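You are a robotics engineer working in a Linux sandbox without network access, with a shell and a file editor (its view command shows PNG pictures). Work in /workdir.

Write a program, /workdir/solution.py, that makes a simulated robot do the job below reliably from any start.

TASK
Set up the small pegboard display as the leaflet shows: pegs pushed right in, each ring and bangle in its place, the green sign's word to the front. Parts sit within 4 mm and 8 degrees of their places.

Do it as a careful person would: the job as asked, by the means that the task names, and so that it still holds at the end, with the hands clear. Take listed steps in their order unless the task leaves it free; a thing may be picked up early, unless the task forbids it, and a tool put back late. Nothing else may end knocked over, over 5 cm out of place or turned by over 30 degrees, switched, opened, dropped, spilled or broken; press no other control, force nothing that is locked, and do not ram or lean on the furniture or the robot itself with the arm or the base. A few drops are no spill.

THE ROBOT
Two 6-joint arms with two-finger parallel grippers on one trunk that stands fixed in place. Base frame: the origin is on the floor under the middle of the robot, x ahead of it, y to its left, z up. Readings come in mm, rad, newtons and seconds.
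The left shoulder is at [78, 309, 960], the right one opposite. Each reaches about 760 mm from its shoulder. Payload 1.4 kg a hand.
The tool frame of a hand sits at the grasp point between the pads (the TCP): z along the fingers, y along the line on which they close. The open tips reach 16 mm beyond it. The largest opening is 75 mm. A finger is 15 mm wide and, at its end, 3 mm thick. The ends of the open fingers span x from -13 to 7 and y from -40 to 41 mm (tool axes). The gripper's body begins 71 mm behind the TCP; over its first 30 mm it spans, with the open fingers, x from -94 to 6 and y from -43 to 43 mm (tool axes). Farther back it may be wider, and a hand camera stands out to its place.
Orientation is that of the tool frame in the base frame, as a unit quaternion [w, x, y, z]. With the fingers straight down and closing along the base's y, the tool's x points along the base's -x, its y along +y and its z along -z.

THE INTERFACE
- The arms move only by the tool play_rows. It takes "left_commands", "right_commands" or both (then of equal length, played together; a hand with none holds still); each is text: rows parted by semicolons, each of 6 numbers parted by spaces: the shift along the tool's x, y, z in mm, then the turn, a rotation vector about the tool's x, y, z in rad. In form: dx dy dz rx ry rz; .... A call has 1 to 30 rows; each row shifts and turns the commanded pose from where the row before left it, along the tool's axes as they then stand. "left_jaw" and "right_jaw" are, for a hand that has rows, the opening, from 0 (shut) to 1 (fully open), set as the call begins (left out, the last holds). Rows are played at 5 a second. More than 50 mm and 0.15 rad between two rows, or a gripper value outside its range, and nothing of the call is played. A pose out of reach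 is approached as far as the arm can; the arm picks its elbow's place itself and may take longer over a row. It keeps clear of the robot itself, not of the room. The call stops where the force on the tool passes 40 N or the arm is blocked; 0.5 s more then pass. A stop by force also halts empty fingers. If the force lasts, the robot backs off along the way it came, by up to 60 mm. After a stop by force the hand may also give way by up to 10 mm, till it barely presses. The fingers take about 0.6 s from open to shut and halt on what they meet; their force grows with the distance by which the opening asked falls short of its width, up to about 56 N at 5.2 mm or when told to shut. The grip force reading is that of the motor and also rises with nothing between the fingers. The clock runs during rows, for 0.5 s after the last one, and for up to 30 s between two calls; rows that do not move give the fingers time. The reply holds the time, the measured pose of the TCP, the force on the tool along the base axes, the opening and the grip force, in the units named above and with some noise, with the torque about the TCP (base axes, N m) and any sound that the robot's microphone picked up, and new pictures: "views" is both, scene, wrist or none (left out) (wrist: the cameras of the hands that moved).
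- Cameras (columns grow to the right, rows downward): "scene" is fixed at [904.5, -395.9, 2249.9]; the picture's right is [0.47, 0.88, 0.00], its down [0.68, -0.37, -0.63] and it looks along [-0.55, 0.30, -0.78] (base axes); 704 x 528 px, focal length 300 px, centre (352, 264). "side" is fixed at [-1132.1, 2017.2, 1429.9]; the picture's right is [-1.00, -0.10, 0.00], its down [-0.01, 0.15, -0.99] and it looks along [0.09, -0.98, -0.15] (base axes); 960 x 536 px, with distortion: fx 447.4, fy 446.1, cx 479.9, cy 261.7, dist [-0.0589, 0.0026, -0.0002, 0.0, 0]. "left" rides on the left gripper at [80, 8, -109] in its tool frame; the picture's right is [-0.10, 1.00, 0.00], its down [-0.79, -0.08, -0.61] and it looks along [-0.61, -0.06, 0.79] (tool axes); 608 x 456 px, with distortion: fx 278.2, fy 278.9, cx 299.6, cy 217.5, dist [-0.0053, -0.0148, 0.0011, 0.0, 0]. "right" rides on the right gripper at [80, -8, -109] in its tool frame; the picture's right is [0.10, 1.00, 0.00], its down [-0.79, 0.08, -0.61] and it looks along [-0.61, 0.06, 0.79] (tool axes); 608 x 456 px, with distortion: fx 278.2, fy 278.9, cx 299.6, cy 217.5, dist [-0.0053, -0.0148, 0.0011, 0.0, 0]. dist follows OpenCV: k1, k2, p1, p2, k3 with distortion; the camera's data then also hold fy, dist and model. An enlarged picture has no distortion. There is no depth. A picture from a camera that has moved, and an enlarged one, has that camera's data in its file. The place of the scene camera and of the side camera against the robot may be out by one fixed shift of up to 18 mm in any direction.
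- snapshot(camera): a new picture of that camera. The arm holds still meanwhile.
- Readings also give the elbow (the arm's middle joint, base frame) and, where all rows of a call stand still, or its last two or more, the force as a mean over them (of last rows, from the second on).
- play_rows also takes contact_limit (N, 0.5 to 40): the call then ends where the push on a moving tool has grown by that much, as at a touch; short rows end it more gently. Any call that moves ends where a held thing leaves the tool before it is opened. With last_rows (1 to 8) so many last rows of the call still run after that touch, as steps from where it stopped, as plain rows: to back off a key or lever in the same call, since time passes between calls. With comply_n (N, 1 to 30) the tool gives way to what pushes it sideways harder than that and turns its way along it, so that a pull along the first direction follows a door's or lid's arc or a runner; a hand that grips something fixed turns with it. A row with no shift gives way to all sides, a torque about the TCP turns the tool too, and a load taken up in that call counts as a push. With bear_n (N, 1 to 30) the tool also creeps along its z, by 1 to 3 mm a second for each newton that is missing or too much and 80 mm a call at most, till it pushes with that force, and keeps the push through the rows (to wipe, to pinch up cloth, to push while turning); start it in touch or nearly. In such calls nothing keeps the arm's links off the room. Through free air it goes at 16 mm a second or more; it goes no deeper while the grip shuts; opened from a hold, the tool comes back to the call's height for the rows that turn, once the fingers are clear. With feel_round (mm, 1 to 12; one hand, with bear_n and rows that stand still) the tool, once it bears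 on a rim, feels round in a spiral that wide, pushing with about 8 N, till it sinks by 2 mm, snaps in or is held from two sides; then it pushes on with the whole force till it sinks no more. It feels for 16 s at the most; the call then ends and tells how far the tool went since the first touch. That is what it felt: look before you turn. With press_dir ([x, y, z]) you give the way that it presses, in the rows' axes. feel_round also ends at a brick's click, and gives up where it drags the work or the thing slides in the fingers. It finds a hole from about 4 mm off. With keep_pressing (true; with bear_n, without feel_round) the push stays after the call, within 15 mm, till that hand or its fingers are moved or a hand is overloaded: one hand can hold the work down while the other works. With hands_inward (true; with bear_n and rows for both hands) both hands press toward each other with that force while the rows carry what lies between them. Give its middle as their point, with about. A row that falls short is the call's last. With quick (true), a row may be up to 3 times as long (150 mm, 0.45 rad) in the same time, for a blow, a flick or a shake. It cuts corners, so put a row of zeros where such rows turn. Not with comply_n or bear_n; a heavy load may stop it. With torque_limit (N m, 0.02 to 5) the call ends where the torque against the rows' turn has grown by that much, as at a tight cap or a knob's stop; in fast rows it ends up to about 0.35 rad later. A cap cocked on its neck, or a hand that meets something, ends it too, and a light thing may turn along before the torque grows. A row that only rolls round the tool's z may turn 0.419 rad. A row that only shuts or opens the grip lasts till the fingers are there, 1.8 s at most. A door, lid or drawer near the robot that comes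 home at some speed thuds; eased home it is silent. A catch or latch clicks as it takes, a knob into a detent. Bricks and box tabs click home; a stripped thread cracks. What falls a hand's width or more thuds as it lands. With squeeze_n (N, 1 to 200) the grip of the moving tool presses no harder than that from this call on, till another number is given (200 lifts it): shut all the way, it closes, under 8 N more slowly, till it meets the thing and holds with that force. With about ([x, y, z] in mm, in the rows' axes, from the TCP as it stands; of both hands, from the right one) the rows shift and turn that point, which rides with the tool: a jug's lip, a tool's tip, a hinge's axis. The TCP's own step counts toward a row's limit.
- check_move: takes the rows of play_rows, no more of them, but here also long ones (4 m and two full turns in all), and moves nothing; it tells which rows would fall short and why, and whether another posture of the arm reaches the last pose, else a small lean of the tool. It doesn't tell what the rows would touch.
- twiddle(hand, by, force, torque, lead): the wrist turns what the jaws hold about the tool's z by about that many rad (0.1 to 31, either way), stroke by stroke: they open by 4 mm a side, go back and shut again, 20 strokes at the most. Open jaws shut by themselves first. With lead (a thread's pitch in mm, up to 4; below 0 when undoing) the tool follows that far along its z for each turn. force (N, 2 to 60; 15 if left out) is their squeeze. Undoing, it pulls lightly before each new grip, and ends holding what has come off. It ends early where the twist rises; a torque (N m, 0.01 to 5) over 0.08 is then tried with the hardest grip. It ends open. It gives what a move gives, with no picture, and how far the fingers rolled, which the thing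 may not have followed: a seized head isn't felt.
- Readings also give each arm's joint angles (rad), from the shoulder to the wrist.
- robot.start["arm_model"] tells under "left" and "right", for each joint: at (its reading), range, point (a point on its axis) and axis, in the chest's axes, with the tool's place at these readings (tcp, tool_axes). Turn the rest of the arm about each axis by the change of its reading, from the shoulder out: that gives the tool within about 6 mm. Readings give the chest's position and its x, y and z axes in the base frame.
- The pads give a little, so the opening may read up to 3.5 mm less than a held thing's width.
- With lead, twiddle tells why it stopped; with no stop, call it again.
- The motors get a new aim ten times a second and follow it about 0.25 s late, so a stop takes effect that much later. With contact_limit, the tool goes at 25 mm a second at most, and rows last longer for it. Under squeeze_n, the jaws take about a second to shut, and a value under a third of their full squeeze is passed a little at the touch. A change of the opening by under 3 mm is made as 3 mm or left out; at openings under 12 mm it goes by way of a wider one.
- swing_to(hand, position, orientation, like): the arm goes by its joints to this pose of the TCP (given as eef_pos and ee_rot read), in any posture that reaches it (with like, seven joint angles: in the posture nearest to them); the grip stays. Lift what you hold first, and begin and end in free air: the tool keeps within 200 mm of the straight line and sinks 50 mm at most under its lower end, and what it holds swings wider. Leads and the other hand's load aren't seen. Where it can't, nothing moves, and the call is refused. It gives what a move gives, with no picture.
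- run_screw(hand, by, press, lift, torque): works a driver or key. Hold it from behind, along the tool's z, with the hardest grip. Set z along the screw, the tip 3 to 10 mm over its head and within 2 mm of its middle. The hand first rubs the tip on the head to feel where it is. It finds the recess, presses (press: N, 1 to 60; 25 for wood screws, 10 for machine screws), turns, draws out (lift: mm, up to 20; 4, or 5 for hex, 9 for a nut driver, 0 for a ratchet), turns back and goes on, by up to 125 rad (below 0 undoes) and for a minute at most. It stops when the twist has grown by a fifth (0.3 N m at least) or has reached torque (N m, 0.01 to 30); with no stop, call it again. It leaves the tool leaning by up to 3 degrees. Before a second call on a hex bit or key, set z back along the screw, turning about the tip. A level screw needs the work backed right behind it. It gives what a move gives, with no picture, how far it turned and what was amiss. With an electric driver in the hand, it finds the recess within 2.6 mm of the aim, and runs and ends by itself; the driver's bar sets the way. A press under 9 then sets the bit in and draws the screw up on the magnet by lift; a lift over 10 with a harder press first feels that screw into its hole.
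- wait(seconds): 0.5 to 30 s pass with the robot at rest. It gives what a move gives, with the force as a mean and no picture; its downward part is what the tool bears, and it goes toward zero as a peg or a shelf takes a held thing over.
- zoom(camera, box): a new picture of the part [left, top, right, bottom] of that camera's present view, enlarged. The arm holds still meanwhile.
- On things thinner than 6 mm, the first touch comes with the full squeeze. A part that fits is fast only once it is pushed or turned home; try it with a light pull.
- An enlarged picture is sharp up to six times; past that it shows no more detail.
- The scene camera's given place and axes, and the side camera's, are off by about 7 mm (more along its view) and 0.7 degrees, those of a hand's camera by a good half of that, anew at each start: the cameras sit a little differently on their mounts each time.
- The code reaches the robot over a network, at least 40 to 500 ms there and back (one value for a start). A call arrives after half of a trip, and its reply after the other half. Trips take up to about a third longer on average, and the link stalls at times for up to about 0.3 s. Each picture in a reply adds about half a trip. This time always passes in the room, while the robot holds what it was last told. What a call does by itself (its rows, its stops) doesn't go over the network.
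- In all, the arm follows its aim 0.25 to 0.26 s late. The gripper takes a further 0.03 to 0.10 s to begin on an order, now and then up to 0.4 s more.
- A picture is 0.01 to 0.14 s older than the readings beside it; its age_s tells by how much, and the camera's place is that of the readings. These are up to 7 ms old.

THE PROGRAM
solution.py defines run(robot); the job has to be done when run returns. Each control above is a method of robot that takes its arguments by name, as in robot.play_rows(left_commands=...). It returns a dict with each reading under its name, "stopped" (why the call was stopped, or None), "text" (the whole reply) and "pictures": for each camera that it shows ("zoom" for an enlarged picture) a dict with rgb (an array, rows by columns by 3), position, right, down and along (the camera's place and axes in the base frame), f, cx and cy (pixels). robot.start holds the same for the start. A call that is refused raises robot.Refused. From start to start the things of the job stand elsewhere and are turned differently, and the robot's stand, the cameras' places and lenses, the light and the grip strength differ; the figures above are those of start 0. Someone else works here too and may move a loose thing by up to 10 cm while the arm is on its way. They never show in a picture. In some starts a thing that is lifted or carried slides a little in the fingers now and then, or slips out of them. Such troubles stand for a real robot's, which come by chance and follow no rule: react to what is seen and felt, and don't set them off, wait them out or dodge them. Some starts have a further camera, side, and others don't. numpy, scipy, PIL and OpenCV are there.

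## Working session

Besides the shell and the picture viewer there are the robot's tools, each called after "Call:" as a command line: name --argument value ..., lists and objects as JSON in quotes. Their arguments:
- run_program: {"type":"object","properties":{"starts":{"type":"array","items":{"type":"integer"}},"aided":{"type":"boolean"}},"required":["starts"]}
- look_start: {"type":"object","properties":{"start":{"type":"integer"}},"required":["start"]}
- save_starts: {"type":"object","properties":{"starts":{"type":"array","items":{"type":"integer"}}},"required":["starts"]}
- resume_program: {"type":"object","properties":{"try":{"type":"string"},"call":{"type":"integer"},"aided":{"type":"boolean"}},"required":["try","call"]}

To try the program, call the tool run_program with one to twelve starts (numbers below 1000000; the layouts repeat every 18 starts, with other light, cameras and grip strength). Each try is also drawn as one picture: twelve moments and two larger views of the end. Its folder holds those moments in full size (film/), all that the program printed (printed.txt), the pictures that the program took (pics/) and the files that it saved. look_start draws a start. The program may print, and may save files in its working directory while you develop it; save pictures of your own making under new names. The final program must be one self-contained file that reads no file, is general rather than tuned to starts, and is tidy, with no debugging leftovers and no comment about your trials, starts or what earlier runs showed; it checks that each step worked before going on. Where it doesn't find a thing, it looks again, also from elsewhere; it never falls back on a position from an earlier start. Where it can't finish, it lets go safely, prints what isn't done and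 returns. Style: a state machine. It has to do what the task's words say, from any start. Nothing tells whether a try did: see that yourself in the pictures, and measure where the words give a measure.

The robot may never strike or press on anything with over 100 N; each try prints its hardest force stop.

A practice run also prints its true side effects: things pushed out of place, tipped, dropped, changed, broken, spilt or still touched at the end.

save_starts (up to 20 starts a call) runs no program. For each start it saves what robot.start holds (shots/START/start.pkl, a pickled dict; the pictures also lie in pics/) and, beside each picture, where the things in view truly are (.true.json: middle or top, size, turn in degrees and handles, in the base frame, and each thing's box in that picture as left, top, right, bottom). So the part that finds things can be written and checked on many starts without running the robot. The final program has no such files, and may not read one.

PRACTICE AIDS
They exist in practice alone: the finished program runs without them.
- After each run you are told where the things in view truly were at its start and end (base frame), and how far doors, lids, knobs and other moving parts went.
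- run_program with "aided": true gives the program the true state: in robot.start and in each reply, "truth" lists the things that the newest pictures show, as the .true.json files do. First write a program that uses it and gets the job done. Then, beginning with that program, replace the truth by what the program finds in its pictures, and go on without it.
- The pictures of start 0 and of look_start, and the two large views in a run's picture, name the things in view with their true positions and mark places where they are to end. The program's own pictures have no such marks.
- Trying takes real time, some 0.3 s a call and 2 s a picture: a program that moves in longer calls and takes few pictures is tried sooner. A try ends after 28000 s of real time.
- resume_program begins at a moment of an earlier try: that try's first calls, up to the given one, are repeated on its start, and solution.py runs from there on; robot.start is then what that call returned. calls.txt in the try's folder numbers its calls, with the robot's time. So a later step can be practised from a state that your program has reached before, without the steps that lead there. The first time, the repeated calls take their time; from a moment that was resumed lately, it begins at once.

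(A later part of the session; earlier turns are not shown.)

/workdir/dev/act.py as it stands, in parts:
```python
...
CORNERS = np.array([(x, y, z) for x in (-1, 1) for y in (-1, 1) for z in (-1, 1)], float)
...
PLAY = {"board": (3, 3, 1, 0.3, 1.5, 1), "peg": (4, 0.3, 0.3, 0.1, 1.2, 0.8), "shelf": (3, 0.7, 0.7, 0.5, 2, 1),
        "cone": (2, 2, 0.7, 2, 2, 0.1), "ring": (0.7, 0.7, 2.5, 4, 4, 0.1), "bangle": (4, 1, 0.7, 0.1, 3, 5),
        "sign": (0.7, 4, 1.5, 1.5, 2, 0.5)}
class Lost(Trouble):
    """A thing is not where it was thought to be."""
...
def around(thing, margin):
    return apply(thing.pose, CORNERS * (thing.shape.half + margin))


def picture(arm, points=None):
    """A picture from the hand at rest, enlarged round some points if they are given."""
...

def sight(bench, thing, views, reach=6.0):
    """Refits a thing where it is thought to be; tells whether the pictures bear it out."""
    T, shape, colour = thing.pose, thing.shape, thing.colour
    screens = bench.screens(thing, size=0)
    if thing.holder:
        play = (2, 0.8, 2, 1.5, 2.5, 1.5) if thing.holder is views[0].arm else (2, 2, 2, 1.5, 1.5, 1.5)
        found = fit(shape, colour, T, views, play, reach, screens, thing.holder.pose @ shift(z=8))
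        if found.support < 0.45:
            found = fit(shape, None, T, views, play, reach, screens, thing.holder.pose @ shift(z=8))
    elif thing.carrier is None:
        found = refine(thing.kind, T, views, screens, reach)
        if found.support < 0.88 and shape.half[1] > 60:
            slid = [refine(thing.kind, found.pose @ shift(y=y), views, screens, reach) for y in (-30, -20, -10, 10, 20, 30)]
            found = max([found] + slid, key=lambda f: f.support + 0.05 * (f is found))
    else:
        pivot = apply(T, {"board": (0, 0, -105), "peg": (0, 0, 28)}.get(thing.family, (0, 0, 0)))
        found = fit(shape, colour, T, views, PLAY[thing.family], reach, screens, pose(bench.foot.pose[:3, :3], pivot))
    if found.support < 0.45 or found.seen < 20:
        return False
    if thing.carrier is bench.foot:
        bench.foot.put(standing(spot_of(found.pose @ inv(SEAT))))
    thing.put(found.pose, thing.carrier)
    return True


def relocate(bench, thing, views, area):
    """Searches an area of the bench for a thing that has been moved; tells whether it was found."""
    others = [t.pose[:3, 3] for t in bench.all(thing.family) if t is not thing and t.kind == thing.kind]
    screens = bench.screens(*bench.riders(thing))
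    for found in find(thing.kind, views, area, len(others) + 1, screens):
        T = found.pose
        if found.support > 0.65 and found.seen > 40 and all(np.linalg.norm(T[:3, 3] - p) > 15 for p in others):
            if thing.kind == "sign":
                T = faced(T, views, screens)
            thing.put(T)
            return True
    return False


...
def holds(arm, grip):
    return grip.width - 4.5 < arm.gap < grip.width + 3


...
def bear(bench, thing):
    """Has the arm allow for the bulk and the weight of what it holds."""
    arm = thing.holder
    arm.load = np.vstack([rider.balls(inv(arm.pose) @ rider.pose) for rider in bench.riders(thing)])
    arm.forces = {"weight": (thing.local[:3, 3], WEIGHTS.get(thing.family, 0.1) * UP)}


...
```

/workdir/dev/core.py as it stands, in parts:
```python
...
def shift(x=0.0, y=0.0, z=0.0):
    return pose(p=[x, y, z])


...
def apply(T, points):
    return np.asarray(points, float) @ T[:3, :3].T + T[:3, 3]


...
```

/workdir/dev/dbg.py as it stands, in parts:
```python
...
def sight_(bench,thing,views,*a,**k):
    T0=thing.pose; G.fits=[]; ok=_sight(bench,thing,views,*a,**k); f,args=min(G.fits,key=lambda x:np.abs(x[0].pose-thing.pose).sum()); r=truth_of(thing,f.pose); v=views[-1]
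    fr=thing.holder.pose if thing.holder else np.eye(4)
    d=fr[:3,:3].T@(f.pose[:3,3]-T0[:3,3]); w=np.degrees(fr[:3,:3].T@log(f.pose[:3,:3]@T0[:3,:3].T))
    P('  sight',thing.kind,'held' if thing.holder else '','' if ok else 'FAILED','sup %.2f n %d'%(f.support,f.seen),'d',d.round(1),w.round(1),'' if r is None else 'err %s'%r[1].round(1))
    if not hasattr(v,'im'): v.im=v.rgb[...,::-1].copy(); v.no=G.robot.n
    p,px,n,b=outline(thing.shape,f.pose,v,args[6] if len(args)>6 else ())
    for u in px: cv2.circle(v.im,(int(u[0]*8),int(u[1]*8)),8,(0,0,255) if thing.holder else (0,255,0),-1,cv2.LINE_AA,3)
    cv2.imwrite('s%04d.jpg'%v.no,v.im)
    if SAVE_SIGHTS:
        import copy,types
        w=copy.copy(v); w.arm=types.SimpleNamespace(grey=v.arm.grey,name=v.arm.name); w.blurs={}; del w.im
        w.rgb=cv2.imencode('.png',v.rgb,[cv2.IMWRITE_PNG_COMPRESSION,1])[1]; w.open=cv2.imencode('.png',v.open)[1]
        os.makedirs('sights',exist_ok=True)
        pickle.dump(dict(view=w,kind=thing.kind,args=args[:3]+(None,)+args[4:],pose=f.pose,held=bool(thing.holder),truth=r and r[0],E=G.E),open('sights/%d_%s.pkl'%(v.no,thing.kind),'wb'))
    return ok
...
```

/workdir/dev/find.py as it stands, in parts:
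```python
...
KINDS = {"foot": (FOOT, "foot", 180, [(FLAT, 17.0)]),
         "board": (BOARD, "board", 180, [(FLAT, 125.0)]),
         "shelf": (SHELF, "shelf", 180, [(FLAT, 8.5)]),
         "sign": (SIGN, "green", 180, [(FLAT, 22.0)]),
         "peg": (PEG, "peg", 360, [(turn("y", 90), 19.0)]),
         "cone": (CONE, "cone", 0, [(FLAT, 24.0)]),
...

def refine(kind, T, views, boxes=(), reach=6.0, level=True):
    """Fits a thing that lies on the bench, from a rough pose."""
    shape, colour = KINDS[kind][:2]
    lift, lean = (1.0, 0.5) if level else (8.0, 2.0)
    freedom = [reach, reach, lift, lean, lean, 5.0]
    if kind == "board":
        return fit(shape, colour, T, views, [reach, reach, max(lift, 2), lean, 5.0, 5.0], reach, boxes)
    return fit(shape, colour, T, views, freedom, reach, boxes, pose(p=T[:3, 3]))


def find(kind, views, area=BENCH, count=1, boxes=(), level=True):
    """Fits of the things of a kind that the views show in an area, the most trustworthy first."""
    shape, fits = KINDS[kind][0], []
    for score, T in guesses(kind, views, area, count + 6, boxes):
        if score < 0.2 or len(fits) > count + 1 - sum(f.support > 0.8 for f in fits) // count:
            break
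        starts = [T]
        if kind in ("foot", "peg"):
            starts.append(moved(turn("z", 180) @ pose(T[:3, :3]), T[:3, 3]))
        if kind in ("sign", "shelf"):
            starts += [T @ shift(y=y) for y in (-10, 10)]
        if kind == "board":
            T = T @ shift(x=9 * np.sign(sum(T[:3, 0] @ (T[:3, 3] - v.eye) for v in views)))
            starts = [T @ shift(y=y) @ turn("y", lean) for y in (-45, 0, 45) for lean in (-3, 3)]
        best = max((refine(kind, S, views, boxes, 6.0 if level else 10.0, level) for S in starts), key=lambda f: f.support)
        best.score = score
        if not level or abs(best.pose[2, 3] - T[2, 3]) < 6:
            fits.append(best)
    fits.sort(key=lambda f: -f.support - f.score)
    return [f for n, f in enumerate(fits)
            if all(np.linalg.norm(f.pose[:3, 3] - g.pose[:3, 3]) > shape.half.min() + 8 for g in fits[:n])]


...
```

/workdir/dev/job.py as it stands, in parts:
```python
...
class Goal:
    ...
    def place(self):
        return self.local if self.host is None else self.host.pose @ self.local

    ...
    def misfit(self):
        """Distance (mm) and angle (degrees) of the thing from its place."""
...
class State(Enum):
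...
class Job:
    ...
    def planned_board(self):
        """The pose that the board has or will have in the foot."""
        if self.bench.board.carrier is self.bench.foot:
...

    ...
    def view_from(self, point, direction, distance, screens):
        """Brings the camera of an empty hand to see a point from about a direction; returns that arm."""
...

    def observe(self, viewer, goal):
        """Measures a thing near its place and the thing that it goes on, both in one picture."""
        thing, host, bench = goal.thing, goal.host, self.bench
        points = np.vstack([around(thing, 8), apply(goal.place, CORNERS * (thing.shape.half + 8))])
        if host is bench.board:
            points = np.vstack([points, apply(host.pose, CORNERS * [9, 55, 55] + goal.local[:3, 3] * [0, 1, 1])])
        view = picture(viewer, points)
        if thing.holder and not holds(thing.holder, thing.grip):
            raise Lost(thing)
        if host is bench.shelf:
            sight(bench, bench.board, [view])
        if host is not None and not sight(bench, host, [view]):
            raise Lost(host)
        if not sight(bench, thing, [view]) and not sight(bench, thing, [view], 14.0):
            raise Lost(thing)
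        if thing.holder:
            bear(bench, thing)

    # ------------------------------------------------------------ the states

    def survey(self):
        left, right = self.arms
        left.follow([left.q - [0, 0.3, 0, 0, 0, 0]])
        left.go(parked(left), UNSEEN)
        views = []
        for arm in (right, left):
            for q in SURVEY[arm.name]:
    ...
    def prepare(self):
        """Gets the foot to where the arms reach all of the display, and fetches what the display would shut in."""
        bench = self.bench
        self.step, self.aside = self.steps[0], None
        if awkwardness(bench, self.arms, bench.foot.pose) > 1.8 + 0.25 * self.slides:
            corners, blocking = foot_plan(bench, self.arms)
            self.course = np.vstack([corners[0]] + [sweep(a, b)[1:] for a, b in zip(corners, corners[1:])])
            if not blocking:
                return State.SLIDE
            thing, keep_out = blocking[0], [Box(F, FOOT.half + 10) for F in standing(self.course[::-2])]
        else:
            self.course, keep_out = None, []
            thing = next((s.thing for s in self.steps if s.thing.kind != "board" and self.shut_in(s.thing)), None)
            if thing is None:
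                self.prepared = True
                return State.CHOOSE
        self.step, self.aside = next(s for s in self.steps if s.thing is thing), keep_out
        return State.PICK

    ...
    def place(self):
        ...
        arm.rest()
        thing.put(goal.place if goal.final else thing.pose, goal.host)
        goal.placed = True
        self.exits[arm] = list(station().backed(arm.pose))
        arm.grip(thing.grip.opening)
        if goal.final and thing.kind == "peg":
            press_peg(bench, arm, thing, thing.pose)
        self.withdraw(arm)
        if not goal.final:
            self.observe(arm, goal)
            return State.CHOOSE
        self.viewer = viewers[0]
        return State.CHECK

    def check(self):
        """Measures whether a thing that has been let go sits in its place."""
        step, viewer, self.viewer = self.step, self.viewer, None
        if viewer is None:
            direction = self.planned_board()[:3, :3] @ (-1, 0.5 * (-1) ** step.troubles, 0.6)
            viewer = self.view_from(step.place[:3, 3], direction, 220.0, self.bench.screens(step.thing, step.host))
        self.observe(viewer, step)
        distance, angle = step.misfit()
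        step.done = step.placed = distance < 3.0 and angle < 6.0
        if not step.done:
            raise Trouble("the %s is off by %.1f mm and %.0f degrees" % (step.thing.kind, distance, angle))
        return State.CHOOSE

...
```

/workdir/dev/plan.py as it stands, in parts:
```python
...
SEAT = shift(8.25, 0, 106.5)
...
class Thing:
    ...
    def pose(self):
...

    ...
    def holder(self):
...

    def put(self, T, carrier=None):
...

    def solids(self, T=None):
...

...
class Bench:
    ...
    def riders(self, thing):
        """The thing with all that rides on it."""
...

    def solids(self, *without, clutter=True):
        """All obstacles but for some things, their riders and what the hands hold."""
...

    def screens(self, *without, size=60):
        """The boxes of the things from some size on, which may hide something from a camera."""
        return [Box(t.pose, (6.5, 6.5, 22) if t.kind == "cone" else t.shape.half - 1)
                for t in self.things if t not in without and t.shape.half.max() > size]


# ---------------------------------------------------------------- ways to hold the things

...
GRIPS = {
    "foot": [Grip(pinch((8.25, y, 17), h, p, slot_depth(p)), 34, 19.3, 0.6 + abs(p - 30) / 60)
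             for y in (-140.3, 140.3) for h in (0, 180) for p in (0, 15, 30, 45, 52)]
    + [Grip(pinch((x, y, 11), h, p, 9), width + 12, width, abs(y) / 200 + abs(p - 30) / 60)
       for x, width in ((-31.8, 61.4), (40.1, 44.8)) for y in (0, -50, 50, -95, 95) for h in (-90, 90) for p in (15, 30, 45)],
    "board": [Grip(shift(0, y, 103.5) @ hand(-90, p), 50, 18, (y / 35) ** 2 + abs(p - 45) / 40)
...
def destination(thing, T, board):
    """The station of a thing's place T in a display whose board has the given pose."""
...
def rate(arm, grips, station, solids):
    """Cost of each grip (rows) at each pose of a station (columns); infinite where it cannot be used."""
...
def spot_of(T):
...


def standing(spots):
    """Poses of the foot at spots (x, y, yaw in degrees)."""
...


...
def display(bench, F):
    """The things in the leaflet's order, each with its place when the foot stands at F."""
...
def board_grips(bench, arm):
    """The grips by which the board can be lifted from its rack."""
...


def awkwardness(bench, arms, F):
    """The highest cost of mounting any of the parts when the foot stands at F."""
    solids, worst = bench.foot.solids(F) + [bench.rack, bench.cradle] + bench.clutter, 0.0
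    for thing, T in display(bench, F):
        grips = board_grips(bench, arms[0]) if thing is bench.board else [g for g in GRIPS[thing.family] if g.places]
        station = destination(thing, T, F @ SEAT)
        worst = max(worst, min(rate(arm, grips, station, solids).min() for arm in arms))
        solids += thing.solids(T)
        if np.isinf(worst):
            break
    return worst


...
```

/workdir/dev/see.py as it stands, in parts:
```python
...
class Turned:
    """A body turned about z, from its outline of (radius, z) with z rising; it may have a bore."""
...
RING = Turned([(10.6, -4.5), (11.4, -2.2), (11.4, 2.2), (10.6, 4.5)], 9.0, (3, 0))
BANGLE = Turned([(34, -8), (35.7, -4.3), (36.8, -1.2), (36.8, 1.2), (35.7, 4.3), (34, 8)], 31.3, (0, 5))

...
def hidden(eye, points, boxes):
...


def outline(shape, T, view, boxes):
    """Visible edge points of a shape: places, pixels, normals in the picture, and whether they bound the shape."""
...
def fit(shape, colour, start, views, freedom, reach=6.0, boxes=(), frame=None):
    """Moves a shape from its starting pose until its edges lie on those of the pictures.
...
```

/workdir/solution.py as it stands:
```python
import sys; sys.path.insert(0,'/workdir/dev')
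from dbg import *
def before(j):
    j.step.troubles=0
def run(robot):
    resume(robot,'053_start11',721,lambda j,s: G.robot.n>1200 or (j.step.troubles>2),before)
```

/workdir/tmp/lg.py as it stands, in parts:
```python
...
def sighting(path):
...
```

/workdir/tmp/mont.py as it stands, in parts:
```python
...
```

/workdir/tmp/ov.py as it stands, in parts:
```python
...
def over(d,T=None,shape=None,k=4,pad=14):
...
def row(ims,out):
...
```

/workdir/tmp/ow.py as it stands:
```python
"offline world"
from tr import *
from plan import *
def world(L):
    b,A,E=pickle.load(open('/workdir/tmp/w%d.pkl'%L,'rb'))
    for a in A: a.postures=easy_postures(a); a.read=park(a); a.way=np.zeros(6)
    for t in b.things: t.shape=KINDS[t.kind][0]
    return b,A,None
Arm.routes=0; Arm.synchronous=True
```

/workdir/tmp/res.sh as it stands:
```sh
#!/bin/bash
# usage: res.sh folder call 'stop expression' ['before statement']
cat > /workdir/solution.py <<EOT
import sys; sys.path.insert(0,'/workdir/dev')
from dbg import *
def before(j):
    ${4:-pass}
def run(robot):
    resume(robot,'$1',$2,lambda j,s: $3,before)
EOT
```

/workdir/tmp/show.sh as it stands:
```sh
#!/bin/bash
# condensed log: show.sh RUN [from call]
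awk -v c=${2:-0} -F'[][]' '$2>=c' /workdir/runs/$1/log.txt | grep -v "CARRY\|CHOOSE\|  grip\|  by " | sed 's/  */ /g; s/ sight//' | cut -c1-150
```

View /workdir/tmp/m.jpg

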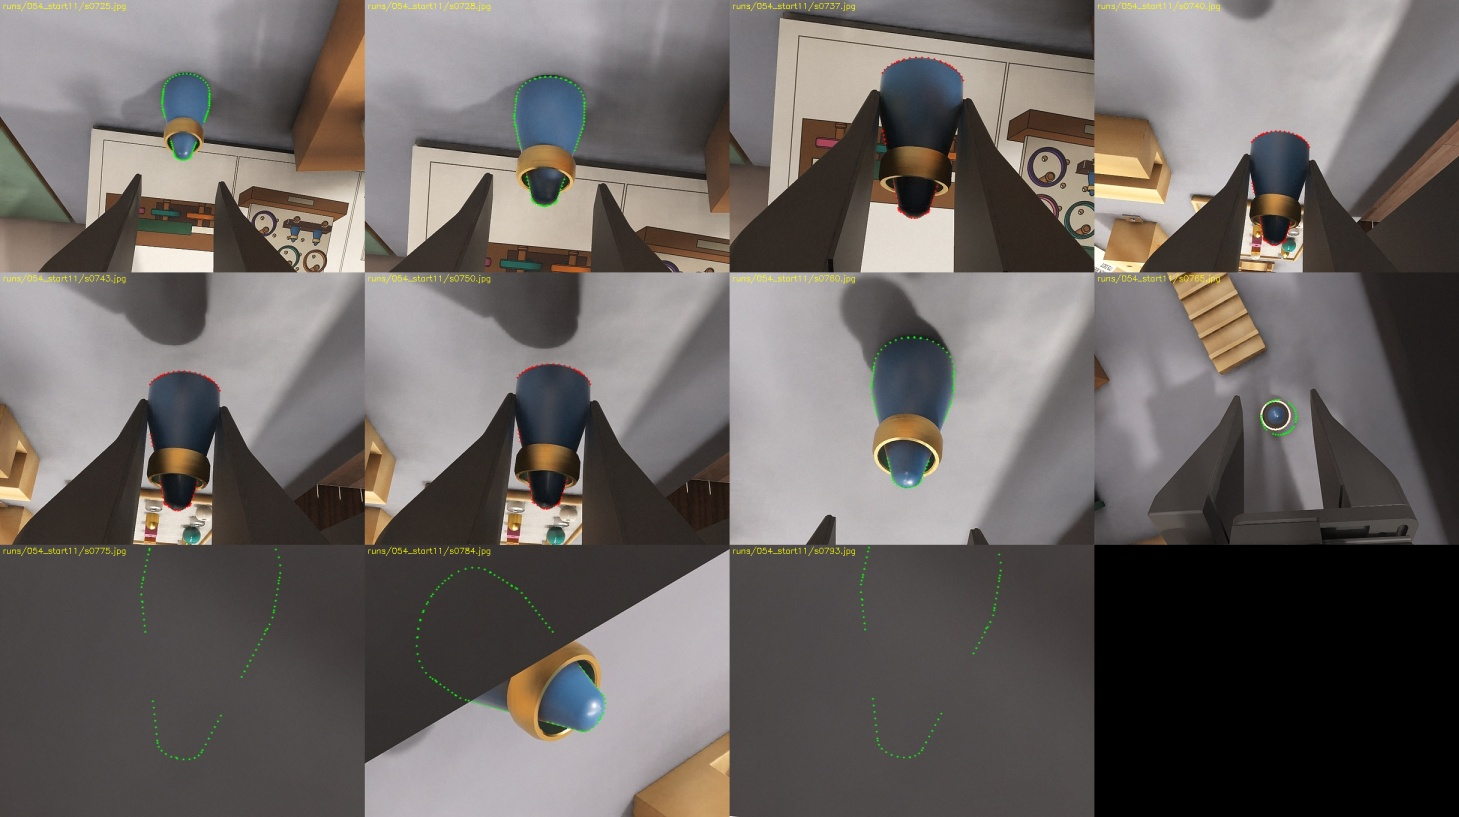

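```bash
cd /workdir; export OMP_NUM_THREADS=1 OPENBLAS_NUM_THREADS=1; python3 - <<'E'
s=open('dev/act.py').read()
old=s[s.index("def sight("):s.index("def relocate(")]
new='''def sight(bench, thing, views, reach=6.0):
    """Refits a thing where it is thought to be; tells whether the pictures bear it out."""
    T, screens = thing.pose, bench.screens(thing, size=0)
    if thing.holder:
        play = (2, 0.8, 2, 1.5, 2.5, 1.5) if thing.holder is views[0].arm else (2, 2, 2, 1.5, 1.5, 1.5)
        frame = thing.holder.pose @ shift(z=8)
    elif thing.carrier is None:
        play, frame = resting_play(thing.kind, T, reach)
    else:
        pivot = apply(T, {"board": (0, 0, -105), "peg": (0, 0, 28)}.get(thing.family, (0, 0, 0)))
        play, frame = PLAY[thing.family], pose(bench.foot.pose[:3, :3], pivot)

    def fitted(start, colour=thing.colour):
        return fit(thing.shape, colour, start, views, play, reach, screens, start @ inv(T) @ frame)

    found = fitted(T)
    if thing.carrier is None and found.support < 0.88 and thing.shape.half[1] > 60:
        slid = [fitted(found.pose @ shift(y=y)) for y in (-30, -20, -10, 10, 20, 30)]
        found = max([found] + slid, key=lambda f: f.support + 0.05 * (f is found))
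    if found.support < 0.45:
        found = fitted(T, None)
        found.support -= 0.0 if thing.holder else 0.3
    if found.support < 0.45 or found.seen < 20:
        return False
    if thing.carrier is bench.foot:
        bench.foot.put(standing(spot_of(found.pose @ inv(SEAT))))
    thing.put(found.pose, thing.carrier)
    return True


'''
s=s.replace(old,new)
open('dev/act.py','w').write(s)
s=open('dev/find.py').read()
old=s[s.index("def refine("):s.index("def find(")]
new='''def resting_play(kind, T, reach, level=True):
    """How freely a thing on the bench may shift and turn in a fit, and the frame for that."""
    lift, lean = (1.0, 0.5) if level else (8.0, 2.0)
    if kind == "board":
        return [reach, reach, max(lift, 2), lean, 5.0, 5.0], T
    return [reach, reach, lift, lean, lean, 5.0], pose(p=T[:3, 3])


def refine(kind, T, views, boxes=(), reach=6.0, level=True):
    """Fits a thing that lies on the bench, from a rough pose."""
    play, frame = resting_play(kind, T, reach, level)
    return fit(*KINDS[kind][:2], T, views, play, reach, boxes, frame)


'''
s=s.replace(old,new)
open('dev/find.py','w').write(s)
s=open('dev/plan.py').read()
s=s.replace('''        """The boxes of the things from some size on, which may hide something from a camera."""
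        return [Box(''','''        """The robot's platform and the boxes of the things from some size on, which may hide something from a camera."""
        return TRUNK[:1] + [Box(''')
s=s.replace('''t.shape.half - 1)
                for t''','''t.shape.half - 1)
                            for t''')
s=s.replace('''def awkwardness(bench, arms, F):
    """The highest cost of mounting any of the parts when the foot stands at F."""''','''def awkwardness(bench, arms, F):
    """The highest cost of mounting any of the parts when the foot stands at F."""''')
open('dev/plan.py','w').write(s)
E
cat tmp/dryA.txt | tail -n +3; cd tmp; cat > t6.py <<'E'
from ow import *
np.set_printoptions(precision=1,suppress=True,linewidth=170)
b,A,_=world(2)
for spot in ([450,0,8],[470,80,0],[480,-16,14],[490,-20,8],[490,50,16],[513,-38,12],[510,-70,20],[530,60,16],[530,120,20],[560,-60,20],[540,0,24],[570,0,30]):
  F=standing(spot); solids=b.foot.solids(F)+[b.rack,b.cradle]; out=[]
  for th,T in display(b,F):
    grips = board_grips(b, A[0]) if th is b.board else [g for g in GRIPS[th.family] if g.places]
    st=destination(th,T,F@SEAT); out.append(min(rate(a,grips,st,solids).min() for a in A))
    solids+=th.solids(T)
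  print(spot,np.array(out))
E
python3 t6.py; cd ..;  bash tmp/res.sh 054_start11 760 'G.robot.n>1200 or (j.step.troubles>2)' "j.step.troubles=0"
```

```text
L11 (PREPARE 12s) slide[477.0, -6.0, 12.0] | board:l2 | peg:r2 > | peg:r2 > | peg:r2 > | peg:r2 > | peg:r2 > | peg:r2 > | shelf:l2 rest[257, 240] | shelf:r10 > | ring:r3 | cone:r1 | ring:r3 | cone:r6 rest[244, 184] | cone:l1 | orange:r6 | teal:r0 | pink:l2 | purple:l4 | sign:l3 [492, 165] 67s
[450, 0, 8] [0.5 2.1 1.5 1.  0.7 0.7 0.7 inf 1.4 1.6 1.1 1.2 1.1 1.8 0.7]
[470, 80, 0] [0.7 1.5 1.7 1.3 0.6 0.7 0.8 inf 2.2 1.7 1.2 1.2 1.1 3.1 1.1]
[480, -16, 14] [0.5 1.5 1.2 0.8 0.7 0.7 0.7 2.5 1.4 1.8 1.1 1.2 1.1 1.3 0.8]
[490, -20, 8] [0.6 1.9 1.4 0.9 0.8 0.7 0.6 2.1 1.4 1.9 1.  1.3 1.1 1.5 0.9]
[490, 50, 16] [0.5 2.  1.3 0.8 0.7 0.7 0.7 2.  1.4 1.8 1.  1.2 1.1 1.3 0.7]
[513, -38, 12] [0.7 1.5 1.1 0.7 0.7 0.7 0.6 1.5 1.5 1.9 1.  1.2 1.  1.3 1.4]
[510, -70, 20] [0.7 1.  0.9 0.8 0.8 0.8 0.8 1.9 1.4 1.6 1.  1.1 1.1 1.2 1.1]
[530, 60, 16] [0.6 1.6 1.3 0.7 0.8 0.7 0.7 1.5 1.5 1.8 1.  1.2 1.1 1.3 0.9]
[530, 120, 20] [0.5 1.2 1.3 0.8 0.7 0.7 0.7 1.2 1.5 1.7 0.9 1.1 1.1 1.3 0.9]
[560, -60, 20] [1.3 1.  0.8 0.8 0.7 0.7 0.8 1.2 1.4 2.4 0.9 0.9 1.1 1.2 2.4]
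[540, 0, 24] [0.6 1.1 0.9 0.7 0.7 0.7 0.7 1.5 1.3 1.7 0.9 1.1 1.1 1.2 0.9]
[570, 0, 30] [0.7 1.  0.9 0.8 0.8 0.8 0.8 1.3 1.4 1.9 1.  1.1 1.1 1.2 1.2]
```

Call:
resume_program --try "054_start11" --call 760 --aided true

```text
start 11: the program ran to its end; ended at 1420 s after 34 calls; force stops 0; side effects: none; picture: runs/055_start11/film.png
truly, at the start (base frame, mm): display foot middle [450.0, 3.0, 757.0], turned -82.0 degrees; small pegboard middle [411.0, 299.0, 865.0], turned -1.0 degrees; display peg middle [274.0, 115.0, 759.0], turned -80.0 degrees; display peg middle [281.0, 77.0, 759.0], turned -80.0 degrees; display peg middle [287.0, 42.0, 759.0], turned -80.0 degrees; display peg middle [293.0, 6.0, 759.0], turned -80.0 degrees; display peg middle [299.0, -29.0, 759.0], turned -80.0 degrees; display peg middle [305.0, -65.0, 759.0], turned -80.0 degrees; ring shelf middle [329.0, 209.0, 748.0], turned 176.0 degrees; ring cone middle [557.0, -225.0, 764.0], turned -105.0 degrees; wide band ring middle [506.0, -228.0, 744.0], turned -66.0 degrees; ring cone middle [440.0, -259.0, 764.0], turned -94.0 degrees; wide band ring middle [421.0, -189.0, 744.0], turned -80.0 degrees; resin bangle middle [321.0, -277.0, 748.0], turned -101.0 degrees; resin bangle middle [210.0, -152.0, 748.0], turned -103.0 degrees; resin bangle middle [209.0, -289.0, 748.0], turned -86.0 degrees
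truly, at the end (base frame, mm): display foot middle [481.0, -16.0, 757.0], turned -76.0 degrees; small pegboard middle [488.0, -15.0, 864.0], turned -76.0 degrees; display peg middle [479.0, -110.0, 945.0], turned 102.0 degrees; display peg middle [480.0, -109.0, 855.0], turned 104.0 degrees; display peg middle [435.0, 64.0, 945.0], turned 106.0 degrees; display peg middle [459.0, -23.0, 809.0], turned 121.0 degrees; display peg middle [437.0, 65.0, 809.0], turned 120.0 degrees; display peg middle [457.0, -23.0, 945.0], turned 106.0 degrees; ring shelf middle [444.0, 19.0, 817.0], turned -76.0 degrees; ring cone middle [251.0, 189.0, 764.0], turned -16.0 degrees; wide band ring middle [252.0, 189.0, 774.0], turned -42.0 degrees; ring cone middle [433.0, 53.0, 847.0], turned 86.0 degrees; wide band ring middle [431.0, 52.0, 857.0], turned 141.0 degrees; resin bangle middle [321.0, -277.0, 748.0], turned -101.0 degrees; resin bangle middle [210.0, -152.0, 748.0], turned -103.0 degrees; resin bangle middle [209.0, -289.0, 748.0], turned -86.0 degrees
pick: the cone is not where it was
check: no camera gets the view that is needed
pick: the cone is not where it was
pick: the cone is not where it was
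```

```bash
cd /workdir; export OMP_NUM_THREADS=1 OPENBLAS_NUM_THREADS=1; bash tmp/show.sh 055_start11 | head -40; cd tmp; f=$(ls ../runs/055_start11/sights/*cone.pkl); python3 ov.py m.jpg 5 $f;  cat dryA.txt | tail -n +4
```

```text
[760] PICK cone 40s
[765] cone FAILED sup 0.25 n 40 d [ 0.4 -0.6 -0.1] [-0. -0. -0.] err [-0.4 -0.2 1.2]
[765] TROUBLE the cone is not where it was ['pick', 'approach']
[765] RECOVER cone 48s
[766] SEARCH cone 48s
[772] CHECK ring 57s
[772] TROUBLE no camera gets the view that is needed ['check', 'view_from']
[772] misfit 1.1 mm 0.4 deg [ 0.75 -0.03 -0.82]
[772] RECOVER ring 59s
[772] CHECK ring 59s
[775] cone sup 0.97 n 35 d [0.2 0.2 0.2] [ 0.1 0. -0. ] err [1. 1.1 1.5]
[775] ring sup 0.99 n 70 d [-0.2 0.2 0.5] [0.1 2.2 0. ] err [0.5 1.3 1.1]
[775] misfit 0.7 mm 1.8 deg [ 0.51 0.2 -0.36]
[775] PICK cone 63s
[779] cone FAILED sup 0.00 n 35 d [2.2 1. 0. ] [ 0. -0. -0.] err [3.2 2.2 1.5]
[779] TROUBLE the cone is not where it was ['pick', 'approach']
[779] RECOVER cone 68s
[780] SEARCH cone 68s
[786] CHECK ring 77s
[789] cone sup 0.92 n 37 d [0.6 0.2 0.2] [ 0. 0. -0.] err [1.4 0.9 1.3]
[789] ring sup 0.97 n 73 d [-0.2 -0.1 0.1] [0.2 0.1 0. ] err [0.8 1.1 1. ]
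[789] misfit 0.4 mm 2.0 deg [ 0.36 0.11 -0.24]
[789] PICK cone 81s
[793] cone FAILED sup 0.00 n 35 d [ 1.3 0.6 -0. ] [ 0. -0. -0.] err [2.7 1.5 1.3]
[793] TROUBLE the cone is not where it was ['pick', 'approach']
[793] RECOVER cone 86s
L13 (PREPARE 9s) slide[523.0, 87.0, 16.0] 
   TROUBLE PICK cone: no hand can take the cone @['pick'] [12, 3] 15s
L0 | ~shelf:l2 rest[412, 156] | ~cone:l7 rest[496, 170] slide[548.0, -13.0, 28.0] | board:l3 | peg:r3 > | peg:r4 > | peg:r3 > | peg:l3 > | peg:r3 > | peg:r2 > | shelf:r10 > | ring:r5 | cone:l1 | ring:r4 | cone:r7 rest[426, 184] | cone:l0 | orange:r5 | teal:r0 | pink:r0 | purple:r0 | sign:l4 [513, 171] 65s
L1 (PREPARE 11s) slide[507.0, 75.0, 16.0] | board:l2 | peg:l2 > | peg:r2 > | peg:r3 > | peg:l2 > | peg:l2 > | peg:r3 > | shelf:r11 > | ring:r3 | cone:r6 rest[272, 240] | cone:l2 | ring:r4 | cone:r2 | orange:r6 | teal:r6 | pink:l2 | purple:l3 | sign:l3 [481, 166] 63s
```

View /workdir/tmp/m.jpg

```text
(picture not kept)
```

```bash
cd /workdir; export OMP_NUM_THREADS=1 OPENBLAS_NUM_THREADS=1; python3 - <<'E'
s=open('dev/see.py').read()
s=s.replace('''BANGLE = Turned(''','''RINGED = Turned([(12.6, -24), (14, -22.6), (14, -13), (9, 5.4), (10.6, 5.5), (11.4, 7.8), (11.4, 12.2), (10.6, 14.5),
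                 (9, 14.55), (6.5, 14.6), (4.5, 22), (1.2, 24)], 0, (0, 4, 7, 8))
BANGLE = Turned(''')
open('dev/see.py','w').write(s)
s=open('dev/act.py').read()
s=s.replace('''    T, screens = thing.pose, bench.screens(thing, size=0)
''','''    ringed = thing.kind == "cone" and len(bench.riders(thing)) > 1
    T, screens = thing.pose, bench.screens(*bench.riders(thing) if ringed else [thing], size=0)
''')
s=s.replace('''    def fitted(start, colour=thing.colour):
        return fit(thing.shape, colour, start,''','''    def fitted(start, colour=None if ringed else thing.colour):
        return fit(RINGED if ringed else thing.shape, colour, start,''')
open('dev/act.py','w').write(s)
s=open('dev/job.py').read()
s=s.replace("> 1.8 + 0.25 * self.slides","> 2.1 + 0.3 * self.slides")
open('dev/job.py','w').write(s)
s=open('dev/dbg.py').read()
s=s.replace("outline(thing.shape,f.pose","outline(args[0],f.pose")
open('dev/dbg.py','w').write(s)
E
cd tmp; cat > t7.py <<'E'
from ov import *
ims=[]
for p in sys.argv[1:]:
    d=sighting(p); a=list(d['args']); a[0]=RINGED; a[1]=None; a[3]=[d['view']]; a[6]=[b for b in a[6] if b.half.max()>12]; f=fit(*a); d['args']=a; t=d['truth']
    print(p[-20:],'%.2f'%f.support,f.seen,(apply(d['E'],f.pose[:3,3])-t['centre']).round(1),f.spread.round(1))
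    im=over(d,f.pose,a[0],k=2); ims.append(cv2.resize(im,None,fx=300/im.shape[0],fy=300/im.shape[0]))
row(ims,'m.jpg')
E
python3 t7.py ../runs/055_start11/sights/{765,779,793}_cone.pkl ../runs/054_start11/sights/{725,728,737,743,760}_cone.pkl ../runs/052_start11/sights/679_cone.pkl
```

```text
/sights/765_cone.pkl 0.87 134 [-0.2  0.   1.4] [0.1 0.1 0.8 0.3 0.3 5. ]
/sights/779_cone.pkl 0.84 134 [-0.3  0.2  1.4] [0.1 0.1 0.8 0.3 0.3 5. ]
/sights/793_cone.pkl 0.87 134 [-0.3  0.1  1.4] [0.1 0.1 0.8 0.3 0.3 5. ]
/sights/725_cone.pkl 0.97 185 [ 0.6  1.5 -0.4] [0.6 0.1 0.5 0.2 0.3 4.9]
/sights/728_cone.pkl 0.95 199 [ 0.1  1.1 -0.5] [0.5 0.  0.3 0.2 0.3 4.8]
/sights/737_cone.pkl 0.87 138 [ 2.2  0.3 -0.5] [0.2 0.1 0.4 0.8 0.3 1.3]
/sights/743_cone.pkl 0.88 136 [-0.8  0.6  1.4] [0.3 0.1 0.4 0.8 0.4 1.3]
/sights/760_cone.pkl 0.88 186 [-0.6  0.3  1.5] [0.  0.4 0.4 0.2 0.1 5. ]
/sights/679_cone.pkl 0.56 109 [ 3.6 -0.1 -1.7] [1.  0.3 0.2 0.3 0.7 0.1]
```

View /workdir/tmp/m.jpg

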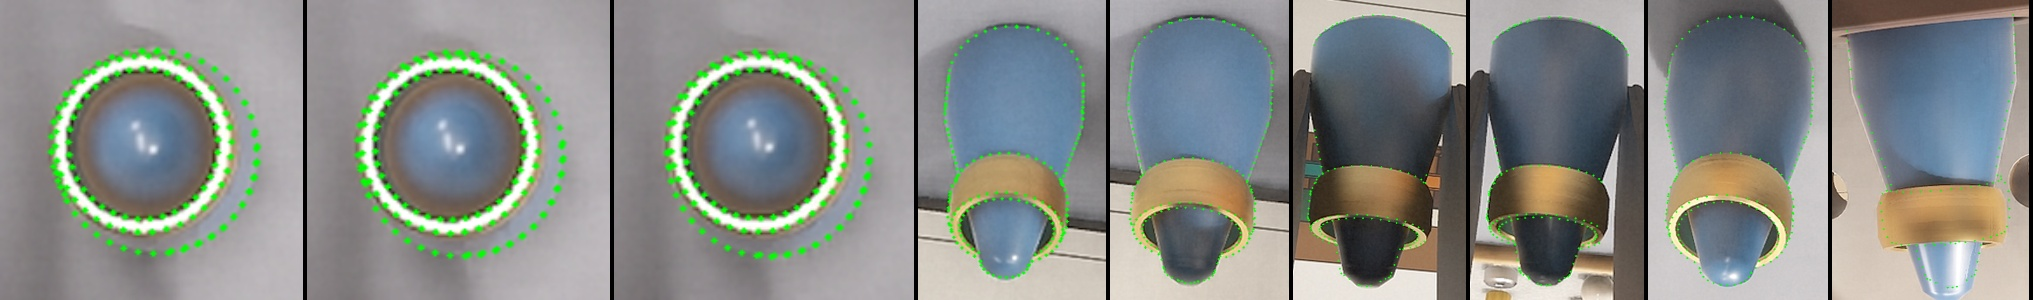

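Call:
resume_program --try "054_start11" --call 760 --aided true

```text
start 11: the program ran to its end; ended at 1409 s after 27 calls; force stops 0; side effects: show cone is still touched; picture: runs/056_start11/film.png
truly, at the start (base frame, mm): display foot middle [450.0, 3.0, 757.0], turned -82.0 degrees; small pegboard middle [411.0, 299.0, 865.0], turned -1.0 degrees; display peg middle [274.0, 115.0, 759.0], turned -80.0 degrees; display peg middle [281.0, 77.0, 759.0], turned -80.0 degrees; display peg middle [287.0, 42.0, 759.0], turned -80.0 degrees; display peg middle [293.0, 6.0, 759.0], turned -80.0 degrees; display peg middle [299.0, -29.0, 759.0], turned -80.0 degrees; display peg middle [305.0, -65.0, 759.0], turned -80.0 degrees; ring shelf middle [329.0, 209.0, 748.0], turned 176.0 degrees; ring cone middle [557.0, -225.0, 764.0], turned -105.0 degrees; wide band ring middle [506.0, -228.0, 744.0], turned -66.0 degrees; ring cone middle [440.0, -259.0, 764.0], turned -94.0 degrees; wide band ring middle [421.0, -189.0, 744.0], turned -80.0 degrees; resin bangle middle [321.0, -277.0, 748.0], turned -101.0 degrees; resin bangle middle [210.0, -152.0, 748.0], turned -103.0 degrees; resin bangle middle [209.0, -289.0, 748.0], turned -86.0 degrees
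truly, at the end (base frame, mm): display foot middle [481.0, -16.0, 757.0], turned -76.0 degrees; small pegboard middle [488.0, -15.0, 864.0], turned -76.0 degrees; display peg middle [479.0, -110.0, 945.0], turned 102.0 degrees; display peg middle [480.0, -109.0, 855.0], turned 104.0 degrees; display peg middle [435.0, 64.0, 945.0], turned 106.0 degrees; display peg middle [457.0, -23.0, 945.0], turned 106.0 degrees; ring shelf middle [444.0, 19.0, 817.0], turned -76.0 degrees; ring cone middle [418.0, -23.0, 855.0], turned 113.0 degrees; wide band ring middle [420.0, -23.0, 865.0], turned 87.0 degrees; resin bangle middle [321.0, -277.0, 748.0], turned -101.0 degrees; resin bangle middle [210.0, -152.0, 748.0], turned -103.0 degrees; resin bangle middle [209.0, -289.0, 748.0], turned -86.0 degrees; resin bangle middle [313.0, -164.0, 748.0], turned -87.0 degrees; header sign middle [492.0, 214.0, 762.0], turned 9.0 degrees; peg rest middle [286.0, 26.0, 748.0], turned -80.0 degrees; display leaflet middle [695.0, -79.0, 873.0], turned -91.0 degrees
place: the shelf is not where it was
search: the shelf is not where it was
search: the shelf is not where it was
```

```bash
cd /workdir; bash tmp/show.sh 056_start11 | cut -c1-120; cat tmp/dryA.txt | tail -n +8
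```

```text
[760] PICK cone 0s
[765] cone sup 0.86 n 134 d [ 0.7 -0.2 0.1] [-0.1 0.6 0.6] err [-0.1 0.3 1.4]
[768] cone sup 0.82 n 131 d [-0. 0. -0.8] [-0.3 0.4 0.7] err [-0.2 0.3 0.6]
[771] settle 0.77 in 2
[776] cone held sup 1.00 n 84 d [-0.3 0.8 0.8] [-0.3 0.6 -0.4] err [ 0.6 -0. -0.3]
[776] PLACE cone 18s
[780] board sup 1.00 n 48 d [ 0.7 -1.4 -0.3] [ 0. 0.2 -0. ] err [ 0.6 -2.1 -1.1]
[780] shelf sup 0.89 n 93 d [-1.3 -0.2 -0.1] [ 0.2 -1. -0.2] err [ 0.1 -1. -0.9]
[780] cone held sup 0.62 n 73 d [0.8 0.8 1.5] [0.4 3. 0. ] err [ 1.6 -1.2 -2.6]
[783] board FAILED sup 0.75 n 16 d [ 2. -0.2 -0. ] [-0. 0.1 -0.3] err [ 2.5 -2.2 -1.1]
[783] shelf FAILED sup 1.00 n 18 d [0.1 0. 0.4] [ 0. -0.1 0.2] err [ 0.3 -1. -0.5]
[783] TROUBLE the shelf is not where it was ['place', 'observe']
[783] RECOVER cone 34s
[785] SEARCH cone 36s
[785] TROUBLE the shelf is not where it was ['search']
[785] RECOVER cone 40s
[786] SEARCH cone 44s
[786] TROUBLE the shelf is not where it was ['search']
[786] RECOVER cone 48s
L3 
   TROUBLE PICK cone: no hand can take the cone @['pick'] [0, 0] 13s
L4 slide[549.0, -32.0, 24.0] | board:l3 | peg:r2 > | peg:r3 > | peg:r4 > | peg:l3 > | peg:l3 > | peg:r3 > | shelf:r11 > | ring:r5 | cone:r7 rest[328, 114] | cone:l1 | ring:r5 | cone:r7 rest[328, 114] | cone:l1 | orange:r6 | teal:r0 | pink:r8 | purple:r0 | sign:l4 [496, 168] 52s
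```

```bash
cd /workdir; python3 tmp/mont.py tmp/m.jpg 3 0.9 runs/056_start11/s07{76,80,83}.jpg
```

```text
(no output)
```

View /workdir/tmp/m.jpg

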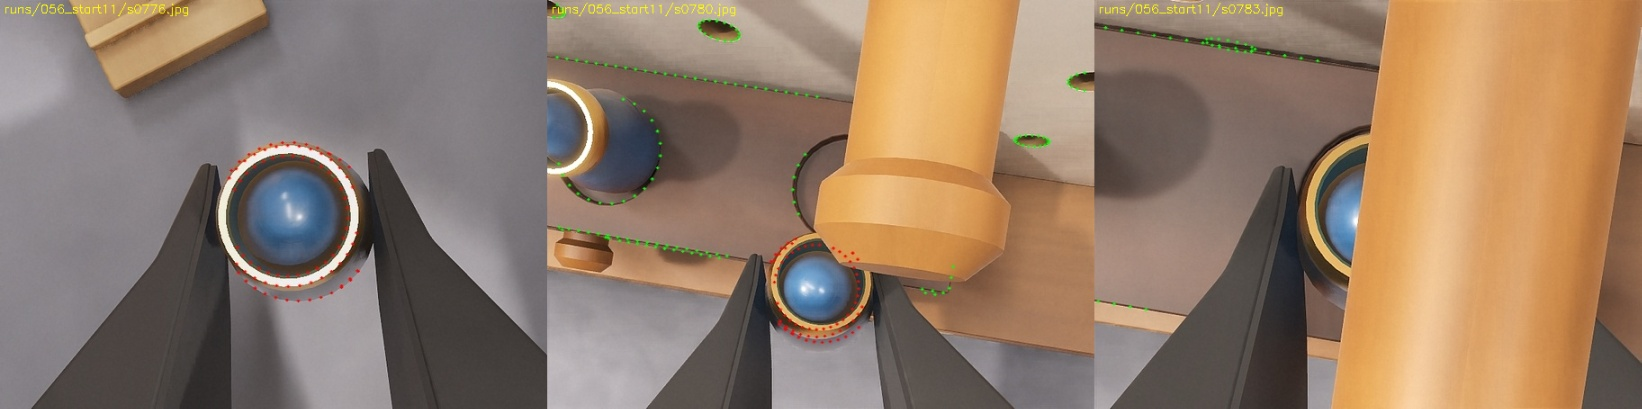

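```bash
cd /workdir; export OMP_NUM_THREADS=1 OPENBLAS_NUM_THREADS=1; python3 - <<'E'
s=open('dev/act.py').read()
s=s.replace('''    """Refits a thing where it is thought to be; tells whether the pictures bear it out."""''','''    """Refits a thing where it is thought to be; tells whether the pictures bear it out, or None if it is hidden."""''')
s=s.replace('''    found = fitted(T)
''','''    found = fitted(T)
    if found.seen < 24:
        return None
''')
s=s.replace("    if found.support < 0.45 or found.seen < 20:\n","    if found.support < 0.45:\n")
open('dev/act.py','w').write(s)
s=open('dev/plan.py').read()
old=s[s.index("        return TRUNK[:1] + [Box("):s.index("# ---------------------------------------------------------------- ways to hold")]
new='''        halves = {"cone": (6.5, 6.5, 22), "peg": (10.5, 10.5, 40)}
        return TRUNK[:1] + [Box(t.pose, halves.get(t.kind, t.shape.half - 1))
                            for t in self.things if t not in without and t.shape.half.max() > size]


'''
s=s.replace(old,new)
open('dev/plan.py','w').write(s)
s=open('dev/job.py').read()
old=s[s.index("    def observe(self"):s.index("    # ------------------------------------------------------------ the states")]
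new='''    def observe(self, viewer, goal):
        """Measures a thing near its place and the thing that it goes on, both in one picture; tells whether it shows."""
        thing, host, bench = goal.thing, goal.host, self.bench
        points = np.vstack([around(thing, 8), apply(goal.place, CORNERS * (thing.shape.half + 8))])
        if host is bench.board:
            points = np.vstack([points, apply(host.pose, CORNERS * [9, 55, 55] + goal.local[:3, 3] * [0, 1, 1])])
        if host is bench.shelf:
            points = np.vstack([points, around(host, 4)])
        view = picture(viewer, points)
        if thing.holder and not holds(thing.holder, thing.grip):
            raise Lost(thing)
        if host is bench.shelf:
            sight(bench, bench.board, [view])
        if host is not None and sight(bench, host, [view]) is False:
            raise Lost(host)
        shows = sight(bench, thing, [view]) or sight(bench, thing, [view], 14.0)
        if thing.holder:
            if shows is False:
                raise Lost(thing)
            bear(bench, thing)
        return shows

'''
s=s.replace(old,new)
old=s[s.index("        step, viewer, self.viewer = self.step"):s.index("        distance, angle = step.misfit()")]
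new='''        step, viewer, self.viewer = self.step, self.viewer, None
        if viewer is None or not self.observe(viewer, step):
            direction = self.planned_board()[:3, :3] @ (-1, 0.5 * (-1) ** step.troubles, 0.6)
            viewer = self.view_from(step.place[:3, 3], direction, 220.0, self.bench.screens(step.thing, step.host))
            if not self.observe(viewer, step):
                raise Lost(step.thing)
'''
s=s.replace(old,new)
s=s.replace('''        if not goal.final:
            self.observe(arm, goal)
            return State.CHOOSE
''','''        if not goal.final:
            if self.observe(arm, goal) is False:
                raise Lost(thing)
            return State.CHOOSE
''')
open('dev/job.py','w').write(s)
E
bash tmp/res.sh 056_start11 776 'G.robot.n>1200 or (j.step.troubles>2)' "j.step.troubles=0"
```

```text
(no output)
```

Call:
resume_program --try "056_start11" --call 776 --aided true

```text
start 11: the program crashed; ended at 1767 s after 251 calls; force stops 0; side effects: none; picture: runs/057_start11/film.png
truly, at the start (base frame, mm): display foot middle [450.0, 3.0, 757.0], turned -82.0 degrees; small pegboard middle [411.0, 299.0, 865.0], turned -1.0 degrees; display peg middle [274.0, 115.0, 759.0], turned -80.0 degrees; display peg middle [281.0, 77.0, 759.0], turned -80.0 degrees; display peg middle [287.0, 42.0, 759.0], turned -80.0 degrees; display peg middle [293.0, 6.0, 759.0], turned -80.0 degrees; display peg middle [299.0, -29.0, 759.0], turned -80.0 degrees; display peg middle [305.0, -65.0, 759.0], turned -80.0 degrees; ring shelf middle [329.0, 209.0, 748.0], turned 176.0 degrees; ring cone middle [557.0, -225.0, 764.0], turned -105.0 degrees; wide band ring middle [506.0, -228.0, 744.0],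 turned -66.0 degrees; ring cone middle [440.0, -259.0, 764.0], turned -94.0 degrees; wide band ring middle [421.0, -189.0, 744.0], turned -80.0 degrees; resin bangle middle [321.0, -277.0, 748.0], turned -101.0 degrees; resin bangle middle [210.0, -152.0, 748.0], turned -103.0 degrees; resin bangle middle [209.0, -289.0, 748.0], turned -86.0 degrees
truly, at the end (base frame, mm): display foot middle [481.0, -16.0, 757.0], turned -76.0 degrees; small pegboard middle [488.0, -15.0, 864.0], turned -76.0 degrees; display peg middle [479.0, -110.0, 945.0], turned 102.0 degrees; display peg middle [480.0, -109.0, 855.0], turned 104.0 degrees; display peg middle [435.0, 64.0, 945.0], turned 105.0 degrees; display peg middle [458.0, -23.0, 809.0], turned 122.0 degrees; display peg middle [436.0, 65.0, 809.0], turned 121.0 degrees; display peg middle [457.0, -24.0, 945.0], turned 107.0 degrees; ring shelf middle [443.0, 19.0, 817.0], turned -76.0 degrees; ring cone middle [450.0, -16.0, 846.0], turned 98.0 degrees; wide band ring middle [449.0, -16.0, 856.0], turned 69.0 degrees; ring cone middle [434.0, 53.0, 846.0], turned 86.0 degrees; wide band ring middle [433.0, 53.0, 856.0], turned 142.0 degrees; resin bangle middle [477.0, -110.0, 830.0], turned -72.0 degrees; resin bangle middle [434.0, 66.0, 920.0], turned -82.0 degrees; resin bangle middle [455.0, -26.0, 920.0], turned 119.0 degrees
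check: the cone is off by 2.1 mm and 10 degrees
Traceback (most recent call last):
  File "solution.py", line 6, in run
    resume(robot,'056_start11',776,lambda j,s: G.robot.n>1200 or (j.step.troubles>2),before)
    ~~~~~~^^^^^^^^^^^^^^^^^^^^^^^^^^^^^^^^^^^^^^^^^^^^^^^^^^^^^^^^^^^^^^^^^^^^^^^^^^^^^^^^^^
  File "/workdir/dev/dbg.py", line 124, in resume
    try: G.job.run(state)
         ~~~~~~~~~^^^^^^^
  File "/workdir/dev/job.py", line 98, in run
    state = self.enter(state)
  File "/workdir/dev/dbg.py", line 105, in enter_
    if G.stop and G.stop(j,state): return None
                  ~~~~~~^^^^^^^^^
  File "solution.py", line 6, in <lambda>
    resume(robot,'056_start11',776,lambda j,s: G.robot.n>1200 or (j.step.troubles>2),before)
                                                                  ^^^^^^^^^^^^^^^
AttributeError: 'NoneType' object has no attribute 'troubles'
```

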